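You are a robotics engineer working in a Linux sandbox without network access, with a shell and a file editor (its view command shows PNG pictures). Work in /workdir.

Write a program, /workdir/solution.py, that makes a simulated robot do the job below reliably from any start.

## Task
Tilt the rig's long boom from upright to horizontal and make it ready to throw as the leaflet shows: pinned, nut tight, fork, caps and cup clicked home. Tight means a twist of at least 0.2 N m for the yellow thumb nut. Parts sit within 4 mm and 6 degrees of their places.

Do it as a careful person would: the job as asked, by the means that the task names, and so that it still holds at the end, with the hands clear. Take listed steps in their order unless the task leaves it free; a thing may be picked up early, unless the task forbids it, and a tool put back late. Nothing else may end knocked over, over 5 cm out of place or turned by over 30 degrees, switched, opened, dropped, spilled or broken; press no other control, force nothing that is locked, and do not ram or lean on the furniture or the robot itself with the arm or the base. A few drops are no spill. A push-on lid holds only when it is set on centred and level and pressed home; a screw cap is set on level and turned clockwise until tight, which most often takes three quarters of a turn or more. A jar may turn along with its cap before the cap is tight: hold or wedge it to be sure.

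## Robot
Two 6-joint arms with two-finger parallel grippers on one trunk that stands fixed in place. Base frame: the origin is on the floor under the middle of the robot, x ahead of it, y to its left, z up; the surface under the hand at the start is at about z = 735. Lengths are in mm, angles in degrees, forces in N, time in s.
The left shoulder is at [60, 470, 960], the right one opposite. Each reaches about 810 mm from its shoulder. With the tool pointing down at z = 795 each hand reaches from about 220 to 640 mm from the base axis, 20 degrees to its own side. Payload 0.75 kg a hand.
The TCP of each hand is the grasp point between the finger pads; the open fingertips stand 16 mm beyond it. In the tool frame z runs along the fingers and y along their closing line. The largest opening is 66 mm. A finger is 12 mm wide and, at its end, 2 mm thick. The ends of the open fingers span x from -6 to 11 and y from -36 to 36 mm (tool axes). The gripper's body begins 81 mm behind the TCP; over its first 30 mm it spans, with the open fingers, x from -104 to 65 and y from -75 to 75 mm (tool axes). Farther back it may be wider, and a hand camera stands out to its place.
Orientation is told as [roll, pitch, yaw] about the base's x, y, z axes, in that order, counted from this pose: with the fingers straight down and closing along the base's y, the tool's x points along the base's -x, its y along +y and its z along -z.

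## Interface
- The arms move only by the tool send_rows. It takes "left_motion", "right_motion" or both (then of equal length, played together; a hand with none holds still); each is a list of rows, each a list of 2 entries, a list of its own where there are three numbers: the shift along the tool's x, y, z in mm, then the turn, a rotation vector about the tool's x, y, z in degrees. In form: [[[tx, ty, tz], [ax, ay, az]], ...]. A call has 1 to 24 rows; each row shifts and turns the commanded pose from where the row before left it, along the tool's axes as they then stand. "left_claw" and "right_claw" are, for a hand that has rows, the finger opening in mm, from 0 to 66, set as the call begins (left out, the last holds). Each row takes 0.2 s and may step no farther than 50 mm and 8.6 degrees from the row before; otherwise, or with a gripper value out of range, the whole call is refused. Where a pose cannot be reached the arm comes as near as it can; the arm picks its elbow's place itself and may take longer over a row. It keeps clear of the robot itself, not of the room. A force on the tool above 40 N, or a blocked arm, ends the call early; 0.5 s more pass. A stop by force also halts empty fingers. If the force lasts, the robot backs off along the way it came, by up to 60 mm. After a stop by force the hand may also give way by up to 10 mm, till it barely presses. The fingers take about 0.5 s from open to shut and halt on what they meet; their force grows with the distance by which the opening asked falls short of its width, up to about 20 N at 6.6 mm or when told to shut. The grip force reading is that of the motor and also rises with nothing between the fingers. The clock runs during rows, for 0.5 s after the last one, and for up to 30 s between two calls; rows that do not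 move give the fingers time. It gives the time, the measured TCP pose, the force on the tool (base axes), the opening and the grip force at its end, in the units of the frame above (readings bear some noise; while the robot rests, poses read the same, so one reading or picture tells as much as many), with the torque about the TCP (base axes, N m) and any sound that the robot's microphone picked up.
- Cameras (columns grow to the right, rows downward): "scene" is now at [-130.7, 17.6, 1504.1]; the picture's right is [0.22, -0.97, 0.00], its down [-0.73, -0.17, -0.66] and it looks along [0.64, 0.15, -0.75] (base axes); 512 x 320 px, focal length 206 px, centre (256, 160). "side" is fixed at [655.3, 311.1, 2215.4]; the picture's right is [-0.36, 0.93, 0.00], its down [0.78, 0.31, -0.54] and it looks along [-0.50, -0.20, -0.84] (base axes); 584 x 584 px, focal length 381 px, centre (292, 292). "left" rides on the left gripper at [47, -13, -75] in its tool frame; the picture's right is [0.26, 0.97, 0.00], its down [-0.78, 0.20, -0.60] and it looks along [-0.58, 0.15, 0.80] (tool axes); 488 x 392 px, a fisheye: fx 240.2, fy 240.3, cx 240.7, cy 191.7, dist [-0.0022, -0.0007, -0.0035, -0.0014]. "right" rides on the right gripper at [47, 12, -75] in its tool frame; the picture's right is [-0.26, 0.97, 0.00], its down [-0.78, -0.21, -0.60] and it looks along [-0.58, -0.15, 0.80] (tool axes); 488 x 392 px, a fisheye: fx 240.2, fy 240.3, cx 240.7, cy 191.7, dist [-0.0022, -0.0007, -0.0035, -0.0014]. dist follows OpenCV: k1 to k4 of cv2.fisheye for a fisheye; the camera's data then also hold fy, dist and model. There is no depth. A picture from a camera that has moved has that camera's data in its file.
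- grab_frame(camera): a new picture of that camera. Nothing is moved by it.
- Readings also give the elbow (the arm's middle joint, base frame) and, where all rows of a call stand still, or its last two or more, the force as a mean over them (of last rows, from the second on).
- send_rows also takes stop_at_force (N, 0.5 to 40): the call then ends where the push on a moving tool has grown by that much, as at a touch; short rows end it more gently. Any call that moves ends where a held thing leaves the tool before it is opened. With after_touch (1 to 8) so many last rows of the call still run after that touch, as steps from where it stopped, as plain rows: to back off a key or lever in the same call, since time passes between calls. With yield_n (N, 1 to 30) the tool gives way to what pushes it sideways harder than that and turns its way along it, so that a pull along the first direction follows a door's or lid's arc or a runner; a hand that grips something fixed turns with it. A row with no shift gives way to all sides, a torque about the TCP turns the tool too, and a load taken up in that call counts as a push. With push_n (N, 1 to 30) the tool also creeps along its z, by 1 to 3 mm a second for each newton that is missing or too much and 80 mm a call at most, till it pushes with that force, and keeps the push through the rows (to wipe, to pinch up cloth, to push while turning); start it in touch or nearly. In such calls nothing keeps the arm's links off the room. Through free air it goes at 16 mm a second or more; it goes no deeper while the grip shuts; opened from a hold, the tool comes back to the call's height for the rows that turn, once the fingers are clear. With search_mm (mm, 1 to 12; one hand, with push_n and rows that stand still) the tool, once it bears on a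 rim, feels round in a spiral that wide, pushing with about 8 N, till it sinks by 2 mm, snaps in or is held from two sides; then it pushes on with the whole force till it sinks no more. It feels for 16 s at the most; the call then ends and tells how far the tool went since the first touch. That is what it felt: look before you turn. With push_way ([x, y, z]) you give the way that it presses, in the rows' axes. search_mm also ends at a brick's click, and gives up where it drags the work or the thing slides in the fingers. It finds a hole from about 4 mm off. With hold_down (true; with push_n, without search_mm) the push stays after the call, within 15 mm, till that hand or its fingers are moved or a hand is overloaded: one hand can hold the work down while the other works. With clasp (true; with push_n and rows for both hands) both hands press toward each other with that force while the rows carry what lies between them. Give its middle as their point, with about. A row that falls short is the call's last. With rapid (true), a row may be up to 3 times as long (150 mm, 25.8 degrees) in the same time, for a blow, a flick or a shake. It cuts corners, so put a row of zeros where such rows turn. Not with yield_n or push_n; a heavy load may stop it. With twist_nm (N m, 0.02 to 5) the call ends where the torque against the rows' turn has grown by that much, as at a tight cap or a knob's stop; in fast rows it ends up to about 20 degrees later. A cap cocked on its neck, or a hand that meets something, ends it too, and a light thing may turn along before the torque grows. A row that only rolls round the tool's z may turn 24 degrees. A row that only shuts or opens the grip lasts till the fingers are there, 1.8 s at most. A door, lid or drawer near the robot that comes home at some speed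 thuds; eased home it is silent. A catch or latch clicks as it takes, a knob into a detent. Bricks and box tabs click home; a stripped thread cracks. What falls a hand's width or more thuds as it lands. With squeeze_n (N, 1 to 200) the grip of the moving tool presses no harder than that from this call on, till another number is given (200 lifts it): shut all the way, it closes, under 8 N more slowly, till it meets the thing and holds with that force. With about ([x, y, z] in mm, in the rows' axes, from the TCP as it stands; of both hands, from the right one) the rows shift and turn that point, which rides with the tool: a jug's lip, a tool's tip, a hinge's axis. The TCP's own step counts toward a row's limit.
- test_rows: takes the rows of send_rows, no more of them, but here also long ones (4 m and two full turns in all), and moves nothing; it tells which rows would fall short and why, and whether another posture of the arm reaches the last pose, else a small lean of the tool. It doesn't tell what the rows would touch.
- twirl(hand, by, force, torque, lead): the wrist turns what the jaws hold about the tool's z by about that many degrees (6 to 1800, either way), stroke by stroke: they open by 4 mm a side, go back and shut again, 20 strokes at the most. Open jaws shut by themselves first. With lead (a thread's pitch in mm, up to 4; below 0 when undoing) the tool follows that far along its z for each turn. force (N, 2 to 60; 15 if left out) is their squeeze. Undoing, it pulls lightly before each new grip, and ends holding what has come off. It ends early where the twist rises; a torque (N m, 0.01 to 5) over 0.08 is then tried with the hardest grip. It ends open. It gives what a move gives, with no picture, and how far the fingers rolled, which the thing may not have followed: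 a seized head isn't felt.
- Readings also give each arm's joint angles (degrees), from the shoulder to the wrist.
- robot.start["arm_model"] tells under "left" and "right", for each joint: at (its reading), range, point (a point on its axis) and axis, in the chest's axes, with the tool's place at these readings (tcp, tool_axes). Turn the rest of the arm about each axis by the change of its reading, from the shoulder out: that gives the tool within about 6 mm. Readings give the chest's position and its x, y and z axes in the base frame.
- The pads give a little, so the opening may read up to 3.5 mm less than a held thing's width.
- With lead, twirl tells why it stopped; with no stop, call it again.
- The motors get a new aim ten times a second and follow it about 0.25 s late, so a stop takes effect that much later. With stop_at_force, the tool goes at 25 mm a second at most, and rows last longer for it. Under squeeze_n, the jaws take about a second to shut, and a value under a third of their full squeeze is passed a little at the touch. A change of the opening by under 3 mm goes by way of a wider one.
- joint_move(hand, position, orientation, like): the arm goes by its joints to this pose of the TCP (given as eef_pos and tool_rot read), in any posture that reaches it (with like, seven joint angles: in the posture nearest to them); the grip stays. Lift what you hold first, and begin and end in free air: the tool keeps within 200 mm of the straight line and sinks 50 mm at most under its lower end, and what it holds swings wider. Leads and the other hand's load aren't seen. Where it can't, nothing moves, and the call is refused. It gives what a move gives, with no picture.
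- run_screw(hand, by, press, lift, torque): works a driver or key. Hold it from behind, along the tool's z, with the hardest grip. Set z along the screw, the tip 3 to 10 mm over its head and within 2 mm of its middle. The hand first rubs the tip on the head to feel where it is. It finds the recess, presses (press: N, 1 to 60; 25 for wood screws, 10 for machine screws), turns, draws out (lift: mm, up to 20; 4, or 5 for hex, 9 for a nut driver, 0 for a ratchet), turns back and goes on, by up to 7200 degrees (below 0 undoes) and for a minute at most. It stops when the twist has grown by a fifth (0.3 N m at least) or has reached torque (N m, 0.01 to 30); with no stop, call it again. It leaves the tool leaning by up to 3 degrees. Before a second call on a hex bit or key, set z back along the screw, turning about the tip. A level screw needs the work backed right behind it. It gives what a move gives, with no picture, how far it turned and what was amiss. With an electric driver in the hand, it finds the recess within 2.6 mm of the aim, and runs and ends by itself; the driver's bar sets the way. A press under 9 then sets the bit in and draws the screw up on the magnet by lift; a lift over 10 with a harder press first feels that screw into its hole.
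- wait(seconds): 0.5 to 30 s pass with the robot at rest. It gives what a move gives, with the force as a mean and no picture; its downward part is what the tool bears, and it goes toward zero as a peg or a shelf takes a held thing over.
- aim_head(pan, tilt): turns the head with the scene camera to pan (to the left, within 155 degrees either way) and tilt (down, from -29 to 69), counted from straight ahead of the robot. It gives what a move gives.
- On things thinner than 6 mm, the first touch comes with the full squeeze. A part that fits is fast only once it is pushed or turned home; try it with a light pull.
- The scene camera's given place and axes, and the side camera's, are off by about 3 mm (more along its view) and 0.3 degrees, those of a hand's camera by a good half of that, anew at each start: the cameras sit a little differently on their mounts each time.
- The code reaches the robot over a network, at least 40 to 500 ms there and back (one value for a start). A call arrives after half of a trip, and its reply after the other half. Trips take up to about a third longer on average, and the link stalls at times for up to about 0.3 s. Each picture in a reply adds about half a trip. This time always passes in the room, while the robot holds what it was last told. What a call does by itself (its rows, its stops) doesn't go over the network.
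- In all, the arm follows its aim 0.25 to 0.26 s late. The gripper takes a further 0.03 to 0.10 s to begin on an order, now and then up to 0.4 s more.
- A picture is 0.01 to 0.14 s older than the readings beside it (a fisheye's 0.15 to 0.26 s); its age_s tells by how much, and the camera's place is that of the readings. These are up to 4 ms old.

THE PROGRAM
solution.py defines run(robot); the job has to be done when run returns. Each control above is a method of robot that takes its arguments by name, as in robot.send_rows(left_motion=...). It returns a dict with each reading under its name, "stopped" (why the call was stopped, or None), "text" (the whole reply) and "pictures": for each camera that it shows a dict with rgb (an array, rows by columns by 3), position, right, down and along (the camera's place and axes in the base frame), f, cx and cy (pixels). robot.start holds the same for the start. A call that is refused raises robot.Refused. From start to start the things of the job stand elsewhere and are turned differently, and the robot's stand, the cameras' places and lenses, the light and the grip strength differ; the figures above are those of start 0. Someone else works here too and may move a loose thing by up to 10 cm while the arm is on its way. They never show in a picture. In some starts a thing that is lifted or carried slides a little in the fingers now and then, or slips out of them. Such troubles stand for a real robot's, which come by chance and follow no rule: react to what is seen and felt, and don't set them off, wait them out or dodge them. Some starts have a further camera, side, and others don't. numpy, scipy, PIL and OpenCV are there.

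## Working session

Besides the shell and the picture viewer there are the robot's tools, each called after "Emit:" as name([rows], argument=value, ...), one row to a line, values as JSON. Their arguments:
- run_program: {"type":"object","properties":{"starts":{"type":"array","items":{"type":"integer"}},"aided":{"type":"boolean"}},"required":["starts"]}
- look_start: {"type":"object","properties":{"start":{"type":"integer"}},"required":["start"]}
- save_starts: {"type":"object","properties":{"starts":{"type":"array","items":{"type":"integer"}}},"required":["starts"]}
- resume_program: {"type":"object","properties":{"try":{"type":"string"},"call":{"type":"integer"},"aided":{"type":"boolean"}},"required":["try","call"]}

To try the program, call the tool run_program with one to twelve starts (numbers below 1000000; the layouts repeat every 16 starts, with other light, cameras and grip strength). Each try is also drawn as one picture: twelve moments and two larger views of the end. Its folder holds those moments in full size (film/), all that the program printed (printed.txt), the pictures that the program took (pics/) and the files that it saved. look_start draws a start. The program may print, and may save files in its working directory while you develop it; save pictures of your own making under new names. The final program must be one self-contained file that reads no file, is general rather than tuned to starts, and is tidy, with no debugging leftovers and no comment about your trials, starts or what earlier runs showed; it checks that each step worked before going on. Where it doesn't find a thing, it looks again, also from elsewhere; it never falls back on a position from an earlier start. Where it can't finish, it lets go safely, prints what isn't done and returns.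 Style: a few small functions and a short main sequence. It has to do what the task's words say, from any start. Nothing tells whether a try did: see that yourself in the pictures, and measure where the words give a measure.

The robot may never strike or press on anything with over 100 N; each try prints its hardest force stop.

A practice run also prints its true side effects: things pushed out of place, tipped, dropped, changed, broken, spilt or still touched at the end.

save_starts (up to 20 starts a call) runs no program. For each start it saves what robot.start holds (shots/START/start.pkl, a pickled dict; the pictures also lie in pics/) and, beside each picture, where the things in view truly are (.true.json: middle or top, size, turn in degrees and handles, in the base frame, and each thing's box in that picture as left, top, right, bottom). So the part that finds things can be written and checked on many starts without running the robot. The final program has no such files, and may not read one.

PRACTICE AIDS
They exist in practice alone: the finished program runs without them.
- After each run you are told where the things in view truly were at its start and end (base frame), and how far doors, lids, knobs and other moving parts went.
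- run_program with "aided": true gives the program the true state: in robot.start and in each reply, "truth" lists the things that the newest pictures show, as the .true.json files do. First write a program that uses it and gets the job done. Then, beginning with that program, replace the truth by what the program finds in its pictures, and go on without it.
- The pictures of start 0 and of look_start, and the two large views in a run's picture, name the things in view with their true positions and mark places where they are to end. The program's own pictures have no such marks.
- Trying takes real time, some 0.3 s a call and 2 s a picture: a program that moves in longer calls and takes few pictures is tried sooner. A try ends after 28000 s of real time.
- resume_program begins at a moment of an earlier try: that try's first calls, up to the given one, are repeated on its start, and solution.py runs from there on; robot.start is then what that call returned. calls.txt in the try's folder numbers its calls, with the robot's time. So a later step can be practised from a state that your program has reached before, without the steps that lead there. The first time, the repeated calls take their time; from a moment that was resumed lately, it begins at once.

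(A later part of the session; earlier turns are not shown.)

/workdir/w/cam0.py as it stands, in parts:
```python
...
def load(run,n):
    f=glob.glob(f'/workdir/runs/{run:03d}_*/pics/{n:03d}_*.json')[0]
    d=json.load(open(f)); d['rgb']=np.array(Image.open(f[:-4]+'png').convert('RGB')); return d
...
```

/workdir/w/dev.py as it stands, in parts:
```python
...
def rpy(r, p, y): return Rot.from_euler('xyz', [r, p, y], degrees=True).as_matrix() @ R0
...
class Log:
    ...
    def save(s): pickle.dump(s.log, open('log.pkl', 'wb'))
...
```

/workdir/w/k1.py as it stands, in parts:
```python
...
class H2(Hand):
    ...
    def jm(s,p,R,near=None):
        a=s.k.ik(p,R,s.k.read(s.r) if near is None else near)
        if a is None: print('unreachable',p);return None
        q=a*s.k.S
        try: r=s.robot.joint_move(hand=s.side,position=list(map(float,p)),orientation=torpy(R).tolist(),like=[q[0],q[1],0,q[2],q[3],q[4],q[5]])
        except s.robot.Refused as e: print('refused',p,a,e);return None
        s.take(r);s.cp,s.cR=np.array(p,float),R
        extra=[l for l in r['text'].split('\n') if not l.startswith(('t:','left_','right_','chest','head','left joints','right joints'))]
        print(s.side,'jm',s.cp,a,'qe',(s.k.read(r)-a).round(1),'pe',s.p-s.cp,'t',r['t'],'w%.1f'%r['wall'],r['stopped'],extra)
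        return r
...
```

```bash
mkdir -p /workdir/w/src; cd /workdir/w/src; cat > a_geom.py <<'E'
"""Ready the throwing boom: fork, boom, pin, extension, caps, cup, discs, nut and ball.

Lengths are in mm and angles in degrees. A pose is a 4 x 4 matrix.
"""
import itertools

import cv2
import numpy as np
from scipy.spatial import ConvexHull
from scipy.spatial.transform import Rotation

X, Y, Z = np.eye(3)
RAD = np.pi / 180
TABLE = 735.0


# ---------------------------------------------------------------- poses

def unit(v):
    v = np.asarray(v, float)
    return v / np.maximum(np.linalg.norm(v, axis=-1, keepdims=True), 1e-9)


def pose(p=(0, 0, 0), R=np.eye(3)):
    T = np.eye(4)
    T[:3, :3], T[:3, 3] = R, p
    return T


def shift(x=0.0, y=0.0, z=0.0):
    return pose((x, y, z))


def turn(vector):
    return pose(R=cv2.Rodrigues(np.asarray(vector, float) * RAD)[0])


def inv(T):
    return pose(-T[:3, 3] @ T[:3, :3], T[:3, :3].T)


def carry(T, points):
    return np.asarray(points, float) @ T[:3, :3].T + T[:3, 3]


def moved(T, d):
    return pose(T[:3, 3] + d, T[:3, :3])


def twist(x):
    """The pose of a shift and a rotation vector."""
    return pose(x[:3], turn(x[3:6])[:3, :3])


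def untwist(T):
    return np.r_[T[:3, 3], Rotation.from_matrix(T[:3, :3]).as_rotvec(degrees=True)]


def angle(a, b):
    return np.arccos(np.clip(unit(a) @ unit(b), -1, 1)) / RAD


def between(a, b):
    """The shortest turn that takes direction a to direction b."""
    axis = np.cross(a, b)
    if np.linalg.norm(axis) < 1e-6:
        axis = np.cross(a, X if abs(unit(a)[0]) < 0.7 else Y)
    return turn(unit(axis) * angle(a, b))


def slope(f, x, h=1e-3):
    f0 = f(x)
    return np.array([(f(x + d) - f0) / h for d in h * np.eye(len(x))]).T


# ---------------------------------------------------------------- shapes

class Shape:
    """Convex solids, for hiding and collision, and samples of their edges, for fitting to pictures.

    An edge sample is a point, its direction, the normals of the two faces that meet there, the
    rounding, its solid and a mark (1 where it is the rim of a dark hole).
    """

    def __init__(self):
        self.planes, self.first = np.zeros((0, 4)), []
        self.edges, self.rounds, self.points = np.zeros((0, 16)), [], np.zeros((0, 3))

    def hull(self, corners):
        corners = np.asarray(corners, float)
        hull = ConvexHull(corners)
        self.first.append(len(self.planes))
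        self.planes = np.vstack([self.planes, np.unique(hull.equations.round(5), axis=0)])
        pairs = {tuple(sorted(p)) for s in hull.simplices for p in itertools.combinations(s, 2)}
        along = np.vstack([np.linspace(corners[a], corners[b], 2 + int(np.linalg.norm(corners[a] - corners[b]) / 6))
                           for a, b in sorted(pairs)])
        self.points = np.vstack([self.points, along[np.unique(along // 5, axis=0, return_index=True)[1]]])
        return self

    def edge(self, points, along, one, other, bevel, step, mark=0):
        rows = np.zeros((len(points), 16))
        rows[:, 0:3], rows[:, 3:6], rows[:, 6:9], rows[:, 9:12] = points, along, one, other
        rows[:, 12:] = bevel, len(self.first) - 1, mark, step
        self.edges = np.vstack([self.edges, rows])

    def line(self, a, b, one, other, bevel=0.0, mark=0):
        a, b = np.asarray(a, float), np.asarray(b, float)
        length = np.linalg.norm(b - a)
        n = max(2, int(length / 2 + 0.37))
        self.edge(a + np.outer((np.arange(n) + 0.5) / n, b - a), unit(b - a), one, other, bevel, length / n, mark)
        return self

    def box(self, xs, ys, zs, bevel=0.0, T=np.eye(4), drawn=True, corner=1.0):
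        span = np.sort(np.array([xs, ys, zs], float))
        self.hull(carry(T, list(itertools.product(*span))))
        for k, a, b in itertools.product(range(3) if drawn else (), (0, 1), (0, 1)):
            i, j = (k + 1) % 3, (k + 2) % 3
            ends = np.zeros((2, 3))
            ends[:, k] = span[k] + np.array([1, -1]) * min(bevel + corner, 0.4 * np.ptp(span[k]))
            ends[:, i], ends[:, j] = span[i, a] + bevel * (1 - 2 * a), span[j, b] + bevel * (1 - 2 * b)
            self.line(*carry(T, ends), T[:3, i] * (2 * a - 1), T[:3, j] * (2 * b - 1), bevel)
        return self

    def circle(self, centre, normal, radius, bevel=0.0, mark=0):
        frame = between(Z, normal)[:3, :3]
        n = max(10, int(radius * 3 + 0.37))
        a = 2 * np.pi * np.arange(n) / n
        out = np.c_[np.cos(a), np.sin(a), 0 * a] @ frame.T
        self.edge(centre + out * (radius - bevel) - frame[:, 2] * bevel, np.cross(frame[:, 2], out), frame[:, 2],
                  -out if mark else out, bevel, 2 * np.pi * radius / n, mark)
        return self

    def holes(self, centres, normal, radius):
        for centre in centres:
            self.circle(np.asarray(centre, float), normal, radius, mark=1)
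        return self

    def rod(self, a, b, radius, bevel=(0.0, 0.0), drawn=True):
        """A cylinder from a to b; a bevel of None leaves that end's rim undrawn."""
        a, b = np.asarray(a, float), np.asarray(b, float)
        t = np.arange(16) * np.pi / 8
        ring = radius * np.c_[np.cos(t), np.sin(t), 0 * t] @ between(Z, b - a)[:3, :3].T
        self.hull(np.vstack([a + ring, b + ring]))
        if drawn:
            axis = unit(b - a)
            for end, normal, rounding in ((a, -axis, bevel[0]), (b, axis, bevel[1])):
                if rounding is not None:
                    self.circle(end, normal, radius, rounding)
            self.rounds.append((a + axis * (bevel[0] or 0), b - axis * (bevel[1] or 0), radius, len(self.first) - 1))
        return self

    def ball(self, centre, radius):
        centre = np.asarray(centre, float)
        self.hull(centre + radius * unit([p for p in itertools.product((-1, -0.4, 0.4, 1), repeat=3) if max(np.abs(p)) == 1]))
        self.rounds.append((centre, centre, radius, len(self.first) - 1))
        return self

    def gap(self, points):
        """A lower bound of each point's distance from the shape; below zero inside it."""
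        return np.maximum.reduceat(points @ self.planes[:, :3].T + self.planes[:, 3], self.first, axis=1).min(axis=1)

    def hides(self, eye, points, grow=0.0, own=None):
        """Which of the points the shape hides from the eye."""
        start = self.planes[:, :3] @ eye + self.planes[:, 3] - grow
        rate = (points - eye) @ self.planes[:, :3].T
        t = -start / np.where(np.abs(rate) < 1e-9, 1e-9, rate)
        enter = np.maximum.reduceat(np.where(rate < 0, t, 0), self.first, axis=1)
        leave = np.minimum.reduceat(np.where(rate >= 0, t, 1), self.first, axis=1)
        hit = (enter < leave) & (enter < 1)
        if own is not None:
            hit[np.arange(len(points)), own] = False
        return hit.any(axis=1)

    def facing(self, eye):
        """Every edge as seen from the eye: points, directions, outward sides, lengths, kinds and solids.

        The kind is 0 for a crease, 1 for an outline, 2 for a hole's rim and -1 for one turned away.
        """
        e = self.edges
        view = unit(eye - e[:, 0:3])
        a, b = np.sum(view * e[:, 6:9], 1), np.sum(view * e[:, 9:12], 1)
        kind = np.where(e[:, 14] > 0, np.where(a > 0.22, 2, -1), np.where(a * b < 0, 1, np.where(np.minimum(a, b) > 0.15, 0, -1)))
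        out = np.where((kind == 1)[:, None], unit(np.abs(b)[:, None] * e[:, 6:9] + np.abs(a)[:, None] * e[:, 9:12]),
                       unit(e[:, 6:9] + e[:, 9:12]))
        rows = [np.c_[e[:, 0:3] + out * e[:, 12:13], e[:, 3:6], np.where(e[:, 14:15] > 0, -e[:, 9:12], out), e[:, 15], kind, e[:, 13]]]
        rows += [round_outline(eye, *one) for one in self.rounds]
        return np.vstack(rows)


def round_outline(eye, a, b, radius, solid):
    """The outline of a cylinder's side, or of a ball, as seen from the eye."""
    length = np.linalg.norm(b - a)
    if length == 0:
        frame = between(Z, eye - a)[:3, :3]
        t = np.arange(80) * np.pi / 40
        sine = min(radius / np.linalg.norm(eye - a), 0.99)
        out = np.c_[np.cos(t) * np.sqrt(1 - sine ** 2), np.sin(t) * np.sqrt(1 - sine ** 2), 0 * t + sine] @ frame.T
        points, along, step = a + radius * out, unit(np.cross(frame[:, 2], out)), radius * np.pi / 40
    else:
        axis, n = (b - a) / length, max(2, int(length / 2 + 0.37))
        flat = eye - a - axis * ((eye - a) @ axis)
        sine = min(radius / max(np.linalg.norm(flat), 1e-6), 0.99)
        out = np.repeat([unit(flat) * sine + side * np.cross(axis, unit(flat)) * np.sqrt(1 - sine ** 2) for side in (1, -1)], n, 0)
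        points = a + np.outer(np.tile((np.arange(n) + 0.5) / n, 2), b - a) + radius * out
        along, step = np.tile(axis, (2 * n, 1)), length / n
    return np.c_[points, along, out, np.tile([step, 1, solid], (len(points), 1))]
E
cat > c_vision.py <<'E'
from a_geom import *


# ---------------------------------------------------------------- pictures

class View:
    """A picture, its lens and the camera's pose in the base frame."""

    def __init__(self, picture):
        self.rgb = np.asarray(picture["rgb"], np.float32)
        self.smooth = cv2.GaussianBlur(self.rgb, (0, 0), 0.6)
        self.focal = np.array([picture["f"], picture.get("fy", picture["f"])], float)
        self.centre = np.array([picture["cx"], picture["cy"]], float) - 0.5
        self.dist = picture.get("dist")
        axes = Rotation.from_matrix(np.array([picture["right"], picture["down"], picture["along"]]).T)
        self.pose = pose(picture["position"], axes.as_matrix())
        self.fingers = []
        lit = cv2.morphologyEx((self.smooth.max(axis=2) > 5).astype(np.uint8), cv2.MORPH_CLOSE, np.ones((9, 9), np.uint8))
        self.usable = cv2.erode(lit, np.ones((9, 9), np.uint8), borderValue=0) > 0

    def bent(self, theta):
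        return theta * (1 + sum(k * theta ** (2 * i + 2) for i, k in enumerate(self.dist)))

    def project(self, points):
        """Pixels of points given in the camera's frame."""
        if self.dist is None:
            return points[..., :2] / np.maximum(points[..., 2:], 1e-3) * self.focal + self.centre
        r = np.maximum(np.hypot(points[..., 0], points[..., 1]), 1e-9)
        scale = self.bent(np.minimum(np.arctan2(r, points[..., 2]), 1.6)) / r
        return points[..., :2] * scale[..., None] * self.focal + self.centre

    def pixels(self, points):
        return self.project(carry(inv(self.pose), points))

    def rays(self, pixels):
        """Directions in the base frame."""
        flat = (np.asarray(pixels, float) - self.centre) / self.focal
        r = np.maximum(np.linalg.norm(flat, axis=-1, keepdims=True), 1e-9)
        theta = np.arctan(r) if self.dist is None else r
        for _ in range(0 if self.dist is None else 4):
            theta = theta + r - self.bent(np.minimum(theta, 1.4)) - np.maximum(theta - 1.4, 0)
        return np.concatenate([flat / r * np.sin(theta), np.cos(theta)], axis=-1) @ self.pose[:3, :3].T

    def on_level(self, pixels, height):
        rays = self.rays(pixels)
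        return self.pose[:3, 3] + rays * (height - self.pose[2, 3]) / np.minimum(rays[..., 2:], -1e-3)

    def inside(self, pixels):
        col, row = np.round(pixels).astype(int).T
        rows, cols = self.usable.shape
        return (col >= 0) & (col < cols) & (row >= 0) & (row < rows) & self.usable[np.clip(row, 0, rows - 1), np.clip(col, 0, cols - 1)]

    def open_to(self, points, blockers=()):
        """Which points, in the camera's frame, show in the picture; blockers are shapes with poses in that frame."""
        seen = self.inside(self.project(points)) & (points[:, 2] > 1)
        for shape, T, grow in list(blockers) + self.fingers:
            if seen.any():
                back = inv(T)
                seen[seen] = ~shape.hides(back[:3, 3], carry(back, points[seen]), grow)
        return seen


def sample(image, pixels):
    pixels = np.asarray(pixels, np.float32)
    return cv2.remap(image, pixels[..., 0], pixels[..., 1], cv2.INTER_LINEAR, borderMode=cv2.BORDER_REPLICATE)


class Trace:
    """The visible edges of a shape at pose T in the camera's frame, and the picture's edges near each of them."""

    def __init__(self, view, shape, T, blockers=(), reach=4.0):
        self.view, eye = view, inv(T)[:3, 3]
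        rows = shape.facing(eye)
        self.index = np.flatnonzero(rows[:, 10] >= 0)
        self.index = self.index[view.open_to(carry(T, rows[self.index, :3]), blockers)]
        if len(self.index):
            rows_seen = rows[self.index]
            near = rows_seen[:, :3] + 0.5 * unit(eye - rows_seen[:, :3])
            self.index = self.index[~shape.hides(eye, near, 0.25, rows_seen[:, 11].astype(int))]
        rows = rows[self.index]
        self.points, self.kind = rows[:, :3], rows[:, 10]
        self.pixels = view.project(carry(T, self.points))
        along = (view.project(carry(T, self.points + 0.1 * rows[:, 3:6])) - self.pixels) * 10
        out = view.project(carry(T, self.points + 0.1 * rows[:, 6:9])) - self.pixels
        self.normal = unit(np.c_[along[:, 1], -along[:, 0]])
        self.normal *= np.where(np.sum(self.normal * out, 1) < 0, -1, 1)[:, None]
        self.weight = np.minimum(np.linalg.norm(along, axis=1) * rows[:, 9] / 4, 1) * np.where(self.kind == 0, 0.3, 1)
        if len(rows) and reach:
            self.search(reach)

    def profile(self, reach):
        """The strength of the picture's edges across each sample, every half pixel."""
        steps = np.arange(-reach - 1, reach + 1.01, 0.5)
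        line = self.pixels[:, None] + self.normal[:, None] * steps[:, None]
        side = self.normal[:, None, ::-1] * [0.6, -0.6]
        colours = (sample(self.view.smooth, line + side) + sample(self.view.smooth, line - side)) / 2
        change = colours[:, 2:] - colours[:, :-2]
        size = np.where((self.kind == 2)[:, None], np.maximum(change.mean(axis=2), 0), np.sqrt(np.mean(change ** 2, axis=2)))
        return size / (colours.mean(axis=(1, 2))[:, None] + 25)

    def search(self, reach):
        size = self.profile(reach)
        left, mid, right = size[:, :-2], size[:, 1:-1], size[:, 2:]
        peak = np.where((mid > left) & (mid >= right), mid, 0)
        place = np.arange(-reach, reach + 0.01, 0.5) + 0.25 * np.clip((right - left) / np.maximum(2 * mid - left - right, 1e-6), -1, 1)
        best = np.argsort(-peak, axis=1)[:, :3]
        self.places = np.take_along_axis(place, best, 1)
        peak = np.take_along_axis(peak, best, 1)
        self.strength = peak ** 2 / (peak ** 2 + 0.035 ** 2) * np.sqrt(peak / np.maximum(peak[:, :1], 1e-6))

    def misfit(self, T, width):
        """Each sample's distance from its edge in pixels, its weight, and its slope by a twist of the shape."""
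        at = carry(T, self.points)
        pixels = self.view.project(at)
        off = np.sum((pixels - self.pixels) * self.normal, 1)[:, None] - self.places
        trust = self.strength / (1 + (off / width) ** 2) ** 2
        pick = np.arange(len(off)), trust.argmax(axis=1)
        push = np.stack([np.sum((self.view.project(at + 0.05 * axis) - pixels) * self.normal, 1) for axis in T[:3, :3].T], 1) * 20
        return off[pick], trust[pick] * self.weight, np.c_[push, np.cross(self.points, push) * RAD]

    def share(self, T):
        """The share of the visible edges that the picture bears out."""
        return self.misfit(T, 1.5)[1].sum() / self.weight.sum() if len(self.points) else 0.0


PIXEL_NOISE = 0.7


def fit(terms, prior, start=None, reaches=(6, 3, 2)):
    """Fit parameters x to pictures. A term is (view, shape, x -> pose in the camera's frame, x -> blockers).

    prior holds the spread of each parameter about zero, or is an information matrix.
    Returns x, the information that the pictures gave, the share of edges borne out, and their amount.
    """
    prior = np.diag(1 / np.square(prior, dtype=float)) if np.ndim(prior) == 1 else prior
    x = np.zeros(len(prior)) if start is None else np.array(start, float)
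    for reach in reaches:
        traces = [(Trace(view, shape, place(x), blockers(x), reach), place) for view, shape, place, blockers in terms]
        traces = [(trace, place) for trace, place in traces if len(trace.points)]
        chains = [slope(lambda v, back=inv(place(x)): small_twist(back @ place(v)), x) for _, place in traces]
        for width in np.geomspace(reach, max(reach / 3, 1.0), 4):
            told, pull = np.zeros_like(prior), -prior @ x
            for (trace, place), chain in zip(traces, chains):
                off, weight, rate = trace.misfit(place(x), width)
                rate = rate @ chain
                told += rate.T @ (rate * weight[:, None]) / PIXEL_NOISE ** 2
                pull -= rate.T @ (off * weight) / PIXEL_NOISE ** 2
            x = x + np.linalg.solve(told + prior, pull)
    amount = sum(trace.weight.sum() for trace, _ in traces)
    return x, told, sum(trace.share(place(x)) * trace.weight.sum() for trace, place in traces) / max(amount, 1e-6), amount


def small_twist(T):
    return np.r_[T[:3, 3], np.array([T[2, 1] - T[1, 2], T[0, 2] - T[2, 0], T[1, 0] - T[0, 1]]) / (2 * RAD)]


def edge_maps(view, blur):
    """How strong the picture's edges are across each of eight directions."""
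    dx, dy = (cv2.Sobel(view.smooth, cv2.CV_32F, *order) / 8 for order in ((1, 0), (0, 1)))
    level = cv2.GaussianBlur(view.smooth.mean(axis=2), (0, 0), 3) + 25
    maps = []
    for a in np.arange(8) * np.pi / 8:
        across, along = (np.mean((dx * np.cos(b) + dy * np.sin(b)) ** 2, axis=2) / level ** 2 for b in (a, a + np.pi / 2))
        size = np.maximum(across - along, 0) / (across + along + 0.04 ** 2) * view.usable
        size = cv2.GaussianBlur(size.astype(np.float32), (0, 0), blur)
        maps.append(size - 0.7 * cv2.GaussianBlur(size, (0, 0), 6))
    return np.array(maps)


def swings(view, traces, T, limit, count=4):
    """Turns of the camera, best first, that lay the traced shapes on the picture's edges."""
    maps = edge_maps(view, 1.2)
    points = np.vstack([carry(place, trace.points) for trace, place in zip(traces, T)])
    normal, weight = np.vstack([t.normal for t in traces]), np.concatenate([t.weight for t in traces])
    keep = np.searchsorted(np.cumsum(weight), np.linspace(0, weight.sum(), 402)[1:-1])
    points, way = points[keep], np.round(np.arctan2(normal[keep, 1], normal[keep, 0]) * 8 / np.pi).astype(int) % 8
    frame = between(Z, points.mean(axis=0))[:3, :3]
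    flat, roll = np.arange(-limit, limit + 0.01, 0.45), np.arange(-limit, limit + 0.01, 1.5)
    turns = np.array([v for v in itertools.product(flat, flat, roll) if np.linalg.norm(v) <= 1.1 * limit]) @ frame.T
    scores = []
    for some in np.array_split(turns, 1 + len(turns) // 1000):
        pixels = view.project(points.astype(np.float32) @ Rotation.from_rotvec(some, degrees=True).as_matrix().astype(np.float32))
        col, row = (np.clip(np.round(pixels[..., k]).astype(int), 0, maps.shape[2 - k] - 1) for k in (0, 1))
        scores.append(maps[way, row, col].mean(axis=1))
    scores, found = np.concatenate(scores), []
    for _ in range(count):
        found.append(turns[scores.argmax()])
        scores[np.linalg.norm((turns - found[-1]) @ frame * [1, 1, 0.3], axis=1) < 1.0] = -1
    return found
E
cat > ../mod1.py <<'E'
import sys; sys.path.insert(0,'/workdir/w/src')
from c_vision import *
RP=dict(px=40,py0=-183,py1=73,pb=.5,hx=34,hy=50,hr=2.4,scx=30,sc0=65,sc1=-175,scr=3.6,scz=9.3,sy=-100,sa=16,sb=12,sz=22,sbv=1,ha=8,hb=5,
 u0=13,u1=21,uw=7,ut=117,ub=.8,uh=20,uhr=2.6,b0=21,b1=29,by0=48,bz0=15,by1=6,bz1=72,bw=6,
 bx=7,bh=7,be0=75,be1=-190,bb=.8,bhr=2.6,bhy=0,s0=-150,s1=-180,sr=3,sh=26,ry=65,rr=4,rh=62,fr=12,fh=10)
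def rig(p):
    s=Shape().box((-p['px'],p['px']),(p['py0'],p['py1']),(0,8),p['pb'],corner=2)
    s.holes([(x*p['hx'],p['hy']-10*k,8) for x in (-1,1) for k in range(22)],Z,p['hr'])
    for x in (-1,1):
        for y in (p['sc0'],p['sc1']): s.rod((x*p['scx'],y,8),(x*p['scx'],y,p['scz']),p['scr'],(None,.5))
    s.box((-p['sa'],p['sa']),(p['sy']-p['sb'],p['sy']+p['sb']),(7,p['sz']),p['sbv'])
    for g in (-1,1):
        s.line((g*p['ha'],p['sy']-p['hb']+1,p['sz']),(g*p['ha'],p['sy']+p['hb']-1,p['sz']),Z,-g*X,mark=1)
        s.line((-p['ha']+1,p['sy']+g*p['hb'],p['sz']),(p['ha']-1,p['sy']+g*p['hb'],p['sz']),Z,-g*Y,mark=1)
    for g in (-1,1):
        s.box((g*p['u0'],g*p['u1']),(-p['uw'],p['uw']),(7,p['ut']),p['ub'],corner=5)
        s.holes([(g*p['u1'],0,p['uh']+10*k) for k in range(10)],g*X,p['uhr'])
        for h in (-1,1):
            a,b=np.array([0,h*p['by0'],p['bz0']]),np.array([0,h*p['by1'],p['bz1']])
            T=moved(between(Z,b-a),a)
            s.box((g*p['b0'],g*p['b1']),(-p['bw'],p['bw']),(-5,np.linalg.norm(b-a)+5),.8,T,corner=5)
        s.box((g*13,g*21),(-55,55),(8,21),drawn=False)
    s.rod((-13,0,100),(13,0,100),10,drawn=False)
    return s
def boom(p):
    s=Shape().box((-p['bx'],p['bx']),(p['be1'],p['be0']),(-p['bh'],p['bh']),p['bb'],corner=3)
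    for g in (-1,1): s.holes([(g*p['bx'],p['bhy']+10*k,0) for k in range(-18,8)],g*X,p['bhr'])
    for y in (p['s0'],p['s1']): s.rod((0,y,p['bh']),(0,y,p['sh']),p['sr'],(None,.5))
    s.rod((0,p['ry'],p['bh']),(0,p['ry'],p['fh']),p['fr'],(0,0))
    s.rod((0,p['ry'],p['fh']),(0,p['ry'],p['rh']),p['rr'],(None,.3))
    return s
def finger(g):
    s=Shape()
    s.hull([(x,g*y,z) for x,y,z in [(10,0,15),(0,0,15),(10,2,15),(0,2,15),(19,5,-38),(19,24,-38),(-25,7,-56),(-25,24,-56),(19,7,-56),(19,24,-56)]])
    s.hull([(x,g*y,z) for x,z in [(18,-37),(25,-43),(28,-50),(27,-58),(22,-64),(22,-81),(-22,-81),(-22,-56)] for y in (6.5,24.5)])
    return s
FING=[finger(1),finger(-1)]
def draw(view,items,scale=3,crop=None,gamma=.8):
    im=(255*(np.clip(view.rgb,0,255)/255)**gamma).astype(np.uint8); im=cv2.resize(im,None,fx=scale,fy=scale,interpolation=cv2.INTER_CUBIC)
    P=[]
    for sh,T,bl in items:
        t=Trace(view,sh,T,bl,0)
        for u,k in zip(t.pixels,t.kind): cv2.circle(im,tuple(np.round(((u+.5)*scale-.5)*8).astype(int)),8,[(0,255,255),(0,255,0),(255,255,0)][int(k)],-1,cv2.LINE_AA,3)
        P.append(t.pixels)
    if crop is not None and sum(map(len,P)):
        P=np.vstack(P);lo=np.maximum((P.min(0)-crop)*scale,0).astype(int);hi=((P.max(0)+crop)*scale).astype(int); im=im[lo[1]:hi[1],lo[0]:hi[0]]
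    return im[::-1,::-1] if view.dist is not None else im
def tile(ims,cols,out='/tmp/m.png'):
    from PIL import Image
    h=max(i.shape[0] for i in ims);w=max(i.shape[1] for i in ims);M=np.zeros((h*((len(ims)+cols-1)//cols),w*cols,3),np.uint8)
    for k,i in enumerate(ims): M[(k//cols)*h:(k//cols)*h+i.shape[0],(k%cols)*w:(k%cols)*w+i.shape[1]]=i
    Image.fromarray(M).save(out)
import pickle,glob,time
from dev import rpy
def toolpose(r,side): return pose(r[side+'_eef_pos'],rpy(*r[side+'_tool_rot']))
def mkview(pic,state,side):
    v=View(pic); v.side=side; v.state=state; v.tool=toolpose(state,side); v.read=v.pose.copy(); B=inv(v.pose)@v.tool
    o=state[side+'_opening']; v.fingers=[(FING[0],B@shift(y=o/2),2.5),(FING[1],B@shift(y=-o/2),2.5)]
    return v
def views(run):
    L=pickle.load(open(glob.glob(f'/workdir/runs/{run:03d}_*/log.pkl')[0],'rb')); out=[]
    for n,k,r in L:
        for c,p in r.get('pictures',{}).items():
            if c in('left','right'): out.append(mkview(p,r.get('state',r),c))
    return out
def locate(v,RIG,BOOM,Tr,ang=55,limit=7):
    Tb=Tr@shift(z=100)@turn([-ang,0,0])
    C=inv(v.pose)
    tr=[Trace(v,RIG,C@Tr,[(BOOM,C@Tb,1)],0),Trace(v,BOOM,C@Tb,[(RIG,C@Tr,1)],0)]
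    if sum(t.weight.sum() for t in tr)<20: return None
    best=None
    for s in swings(v,tr,[C@Tr,C@Tb],limit):
        cam=lambda x:inv(v.pose@twist(x))
        terms=[(v,RIG,lambda x:cam(x)@Tr,lambda x:[(BOOM,cam(x)@Tb,1)]),(v,BOOM,lambda x:cam(x)@Tb,lambda x:[(RIG,cam(x)@Tr,1)])]
        r=fit(terms,[10,10,10,4,4,4],np.r_[0,0,0,s],(8,5,3,2))
        if best is None or r[2]*r[3]>best[2]*best[3]: best=r
    v.pose=v.pose@twist(best[0]); v.Tr,v.Tb=Tr,Tb
    return best
E
cat > /tmp/a.py <<'E'
import sys; sys.path.insert(0,'/workdir/w')
from mod1 import *
np.set_printoptions(precision=2,suppress=True)
RIG,BOOM=rig(RP),boom(RP); print(len(RIG.edges),len(BOOM.edges),len(RIG.planes),len(RIG.points))
V=views(3); ims=[]
for i in (8,13,14,15,17,18):
    v=V[i]; t=time.time(); r=locate(v,RIG,BOOM,shift(509,75,735)); print(i,r[0],r[2],r[3],time.time()-t)
    C=inv(v.pose); ims.append(draw(v,[(RIG,C@v.Tr,[(BOOM,C@v.Tb,1)]),(BOOM,C@v.Tb,[(RIG,C@v.Tr,1)])],2,10))
tile(ims,3)
E
python3 /tmp/a.py
```

```text
2510 1164 150 1422
8 [-5.52 -3.5   0.71  1.18 -3.12  2.8 ] 0.6014506144668502 651.9284059626723 2.0169899463653564
13 [-8.55 -0.93 -1.92 -1.42 -1.23  2.71] 0.5055965266786883 844.3674021967723 2.551414728164673
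14 [-7.02 -0.43  2.13 -1.38  1.97  2.08] 0.6270463040632285 414.82720767346405 2.636303424835205
15 [ 0.33  0.04  4.62  0.39  1.79 -5.51] 0.5677089599059957 479.4462263585534 2.347792148590088
17 [ 1.01 -0.96  4.43  0.82  3.17 -5.71] 0.549106347726832 572.1522284097573 1.9942312240600586
18 [ 1.36 -6.63 -0.05 -2.4   4.49 -4.91] 0.5582766082956734 649.7033729385416 2.4124464988708496
```

View /tmp/m.png

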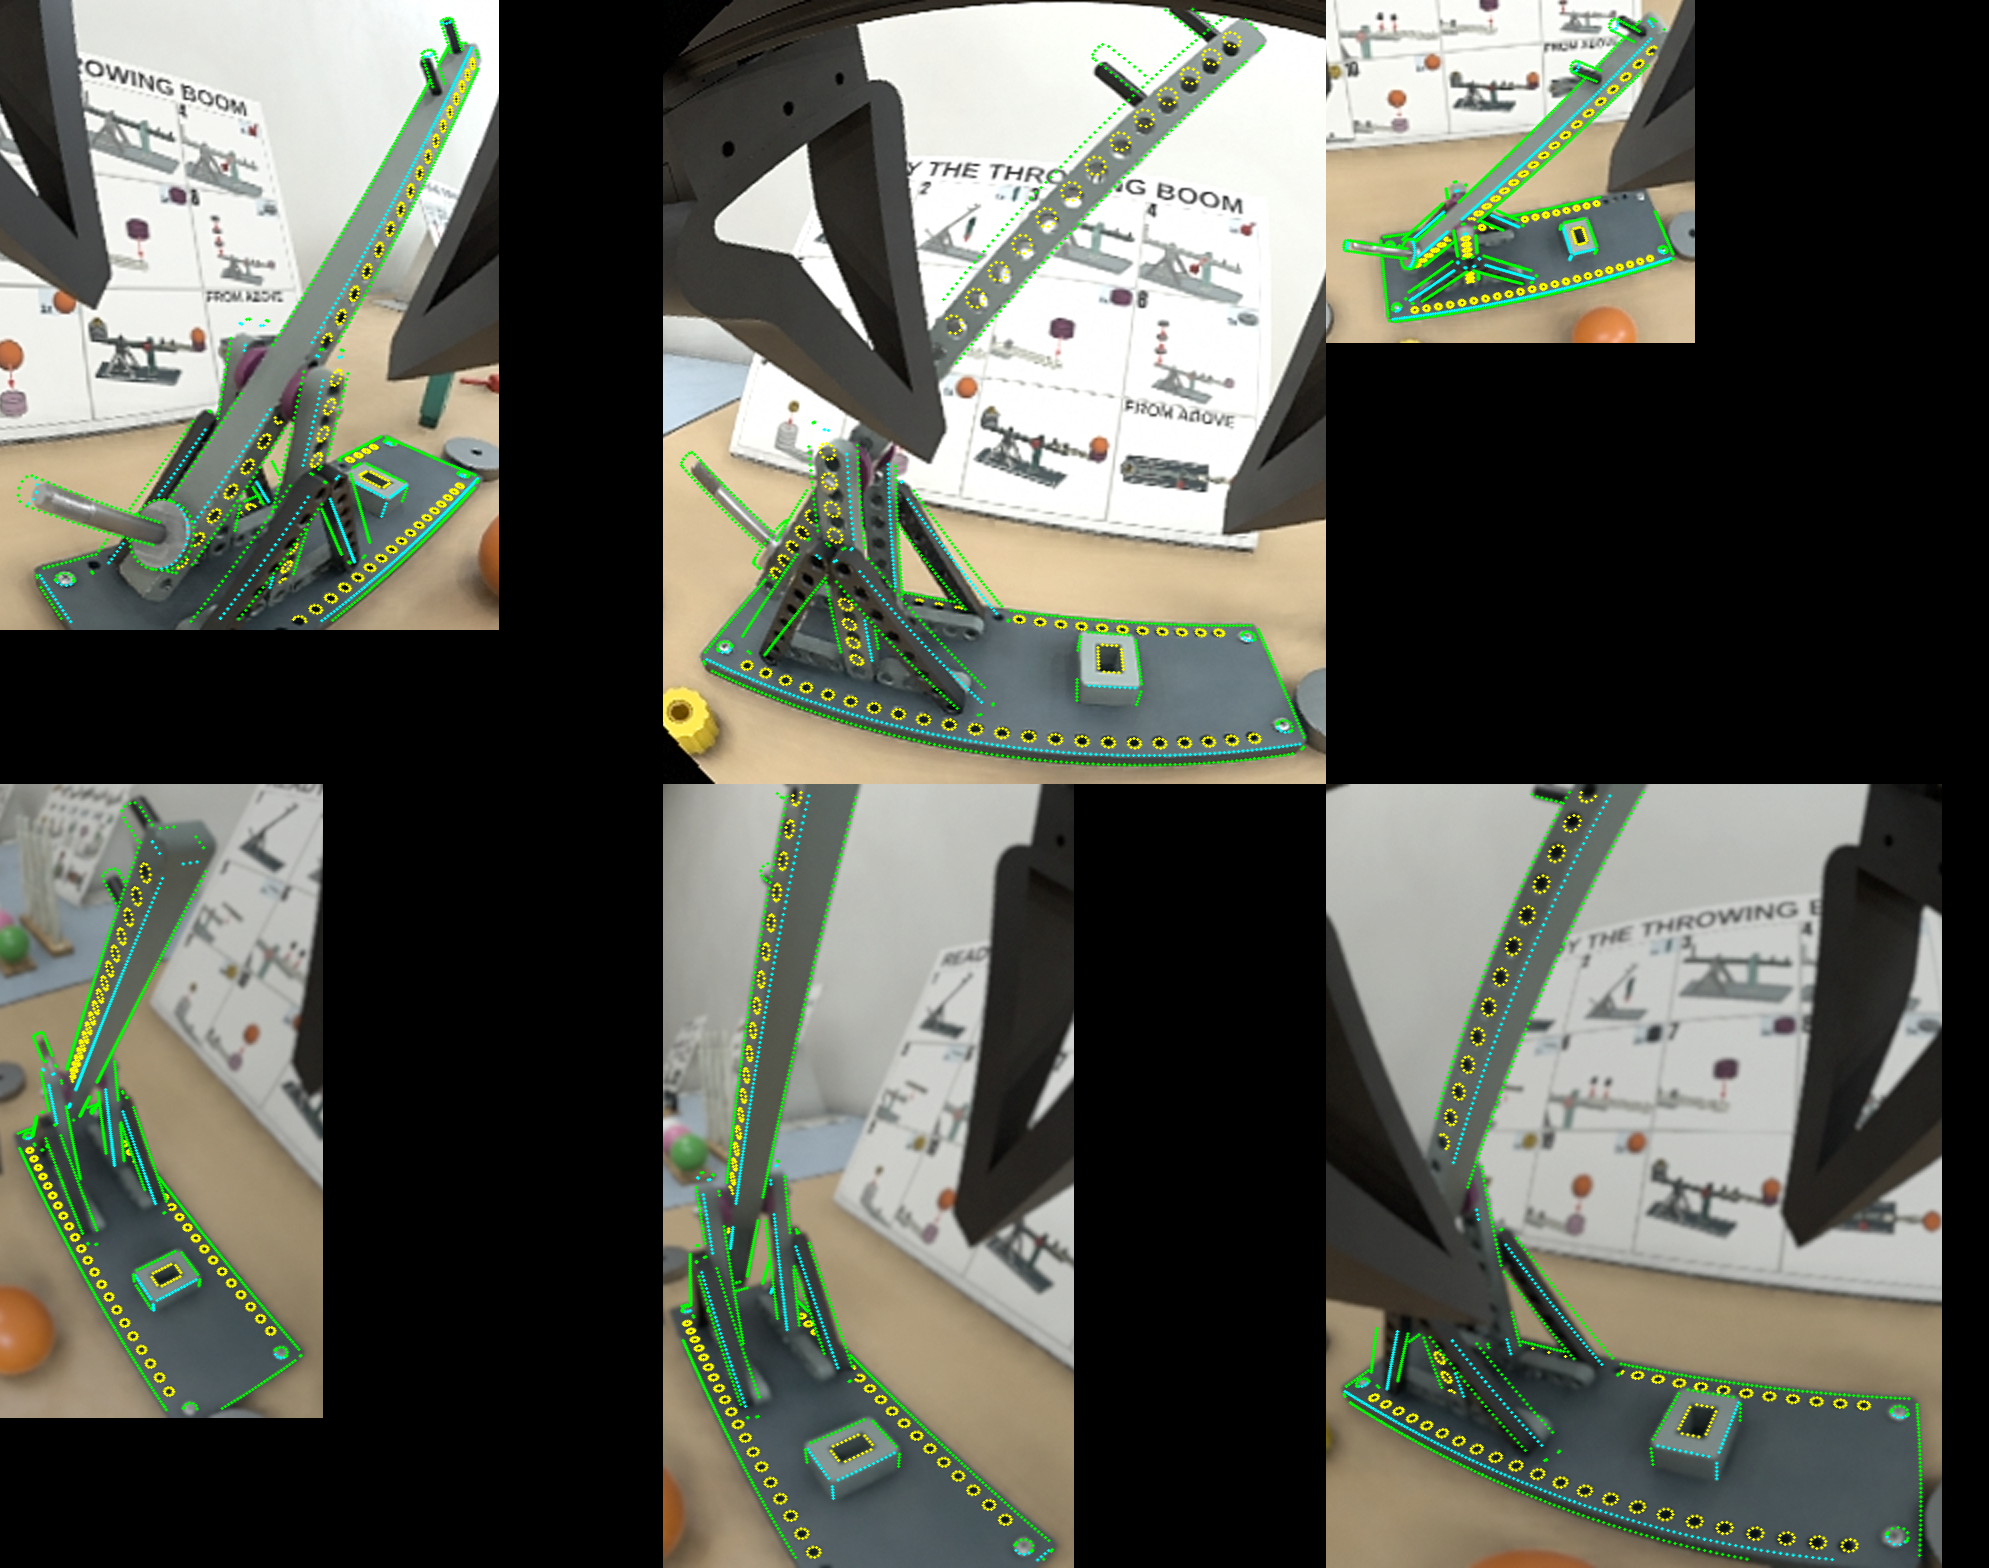

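```bash
cd /workdir; cat > w/bundle.py <<'E'
from mod1 import *
def bundle(obs,P,free,iters=(6,5,4,3,3,2,2),sig=2.0,posesig=(10,10,10,4,4,4),verbose=True):
    """obs: list of dict(view,T (pose of the assembly in camera), parts=f(P)->list of (shape, rel pose))"""
    P=dict(P);P0=dict(P)
    for reach in iters:
        cache={}
        def get(f,k):
            if (f,k) not in cache:
                Q=dict(P)
                if k: Q[k]+=1e-3
                cache[f,k]=f(Q)
            return cache[f,k]
        n=len(free);H=np.eye(n)/sig**2;g=-np.array([P[k]-P0[k] for k in free])/sig**2;keep=[];res=[]
        for o in obs:
            parts=get(o['parts'],None);Js=[];Jp=[];r=[];w=[];v=o['view']
            for i,(sh,rel) in enumerate(parts):
                T=o['T']@rel
                t=Trace(v,sh,T,[(s2,o['T']@r2,.5) for j,(s2,r2) in enumerate(parts) if j!=i],reach)
                if not len(t.points):continue
                off,wt,rate=t.misfit(T,max(reach/2.5,.8))
                push=rate[:,:3]@rel[:3,:3].T;pts=carry(rel,t.points)
                Js.append(np.c_[push,np.cross(pts,push)*RAD]);r.append(off);w.append(wt)
                cols=[]
                for k in free:
                    s2,r2=get(o['parts'],k)[i]
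                    if np.array_equal(s2.edges,sh.edges) and np.array_equal(r2,rel) and np.array_equal(s2.planes,sh.planes): cols.append(np.zeros(len(pts)));continue
                    rows=s2.facing(inv(T)[:3,3])
                    if len(rows)!=len(sh.facing(inv(T)[:3,3])): cols.append(np.zeros(len(pts)));continue
                    cols.append(np.clip(np.sum((carry(r2,rows[t.index,:3])-pts)*push,1)/1e-3,-30,30))
                Jp.append(np.array(cols).T)
            if not Js: keep.append(None);continue
            Js,Jp,r,w=np.vstack(Js),np.vstack(Jp),np.concatenate(r),np.concatenate(w)*2
            ps=np.array(o.get('sig',posesig),float); x0=untwist(inv(o['T0'])@o['T']) if 'T0' in o else np.zeros(6)
            A=Js.T@(Js*w[:,None])+np.diag(1/ps**2);B=Js.T@(Jp*w[:,None]);a=-Js.T@(r*w)-x0/ps**2;Ai=np.linalg.inv(A)
            H+=Jp.T@(Jp*w[:,None])-B.T@Ai@B;g+=-Jp.T@(r*w)-B.T@Ai@a;keep.append((Ai,B,a));res.append(np.sqrt((w*r*r).sum()/w.sum()))
        d=np.linalg.solve(H,g)
        for k,x in zip(free,d):P[k]+=x
        for o,k in zip(obs,keep):
            if k:o['T']=o['T']@twist(k[0]@(k[2]-k[1]@d))
    sd=np.sqrt(np.diag(np.linalg.inv(H)))
    if verbose: print('rms',np.round(res,2));print(', '.join('%s=%.2f(%.2f)'%(k,P[k],s) for k,s in zip(free,sd)))
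    return P
def show(obs,P,scale=2,cols=3,crop=10):
    ims=[]
    for o in obs:
        parts=o['parts'](P)
        ims.append(draw(o['view'],[(sh,o['T']@rel,[(s2,o['T']@r2,.5) for j,(s2,r2) in enumerate(parts) if j!=i]) for i,(sh,rel) in enumerate(parts)],scale,crop))
    tile(ims,cols)
E
cat > /tmp/a.py <<'E'
import sys; sys.path.insert(0,'/workdir/w')
from bundle import *
np.set_printoptions(precision=2,suppress=True)
RP.update(by0=44,bz0=14,by1=5,bz1=68,be0=82,rh=58,ut=115,ang=55,pz=100,bx=7,bh=6.5,bw=5)
RIG,BOOM=rig(RP),boom(RP)
def parts(p): return [(rig(p),np.eye(4)),(boom(p),shift(z=p['pz'])@turn([-p['ang'],0,0]))]
obs=[]
for run,Tr,idx in ((3,shift(509,75,735),(6,7,8,9,12,13,14,15,16,17,18)),(5,shift(459,125,735),(0,1,2,3,4,5,9,10,11,12,13,14))):
    V=views(run)
    for i in idx:
        v=V[i]; r=locate(v,RIG,BOOM,Tr,limit=8)
        if r is None: continue
        print(run,i,r[0],round(r[2],2),round(r[3]))
        if r[2]>.45 and r[3]>200: obs.append(dict(view=v,T=inv(v.pose)@Tr,parts=parts))
free=[k for k in RP if k not in('hy','pb','sbv','ub','bb','pz')]
P=bundle(obs,RP,free,iters=(6,6,5,5,4,3,3,2,2))
pickle.dump(P,open('/tmp/P.pkl','wb'))
show([obs[i] for i in (1,2,4,9,-3,-4)],P)
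E
time python3 /tmp/a.py
```

```text
3 6 [-3.19 -8.42  6.69  1.45 -1.06  2.96] 0.64 436
3 7 [-5.6  -9.86  6.21  2.27 -2.31  2.05] 0.66 390
3 8 [-4.8  -3.44  1.01  1.23 -3.34  2.71] 0.61 653
3 9 [-6.83 -2.78 -0.9   0.77 -3.46  3.37] 0.63 679
3 12 [-6.61 -1.78 -0.57  0.51 -2.9   2.95] 0.63 678
3 13 [-6.74 -1.39 -3.91 -1.82 -1.77  2.56] 0.51 836
3 14 [-7.62 -0.08  2.87 -1.28  2.05  2.08] 0.65 414
3 15 [ 0.29  1.29  5.78  0.7   1.87 -5.55] 0.57 477
3 16 [-0.06 -2.56  8.13  0.95  2.72 -5.45] 0.56 278
3 17 [ 0.1  -2.69  4.54  0.46  3.37 -5.64] 0.54 565
3 18 [ 2.27 -4.01  0.59 -1.57  4.38 -5.07] 0.59 649
5 0 [ 0.04 -4.05  2.47 -0.23 -0.83  3.53] 0.66 161
5 1 [-7.44  2.01  5.15 -2.39  3.07  0.28] 0.64 323
5 2 [0.52 8.09 0.97 1.48 2.03 1.5 ] 0.62 383
5 3 [-3.33  4.2   2.94  1.57  0.12  1.5 ] 0.65 285
5 4 [-0.19  5.7   1.51  0.33  1.47  2.16] 0.45 539
5 5 [ 1.16 -0.93 -0.69 -2.69 -1.76  1.92] 0.43 539
5 9 [-4.62  2.71  4.35 -1.7   2.65  0.88] 0.46 531
5 10 [-4.18  2.89  2.21 -0.72  2.67  1.73] 0.38 621
5 11 [-6.96  6.53  1.69 -1.19  0.91  1.48] 0.41 821
5 12 [ 1.2  -0.86  5.15  0.57  1.1   1.86] 0.42 538
5 13 [-3.73 -2.73  1.61 -3.73 -0.05  0.06] 0.44 643
5 14 [ 2.55 -4.22  7.44  1.8   0.68 -0.82] 0.56 414
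rms [0.26 0.27 0.24 0.22 0.23 0.26 0.27 0.26 0.27 0.28 0.27 0.27 0.23 0.31 0.27 0.28 0.34]
px=41.83(0.03), py0=-184.83(0.12), py1=75.07(0.11), hx=34.05(0.04), hr=2.35(0.03), scx=29.96(0.14), sc0=64.95(0.19), sc1=-174.84(0.18), scr=3.64(0.10), scz=9.55(0.17), sy=-99.94(0.08), sa=16.34(0.11), sb=12.25(0.10), sz=22.16(0.08), ha=8.32(0.14), hb=5.34(0.10), u0=13.85(0.06), u1=22.11(0.06), uw=6.22(0.05), ut=114.12(0.30), uh=20.54(0.19), uhr=1.68(0.14), b0=21.96(0.05), b1=30.13(0.05), by0=40.05(0.18), bz0=13.09(0.29), by1=5.95(0.15), bz1=71.48(0.24), bw=4.87(0.04), bx=7.98(0.03), bh=5.90(0.03), be0=82.07(0.25), be1=-192.79(0.30), bhr=2.41(0.03), bhy=-0.41(0.08), s0=-148.10(0.15), s1=-184.00(0.17), sr=2.71(0.05), sh=24.34(0.15), ry=65.06(0.08), rr=3.75(0.04), rh=57.17(0.20), fr=11.96(0.07), fh=8.89(0.15), ang=54.98(0.04)
real	3m8.170s
user	3m21.159s
sys	0m2.023s
```

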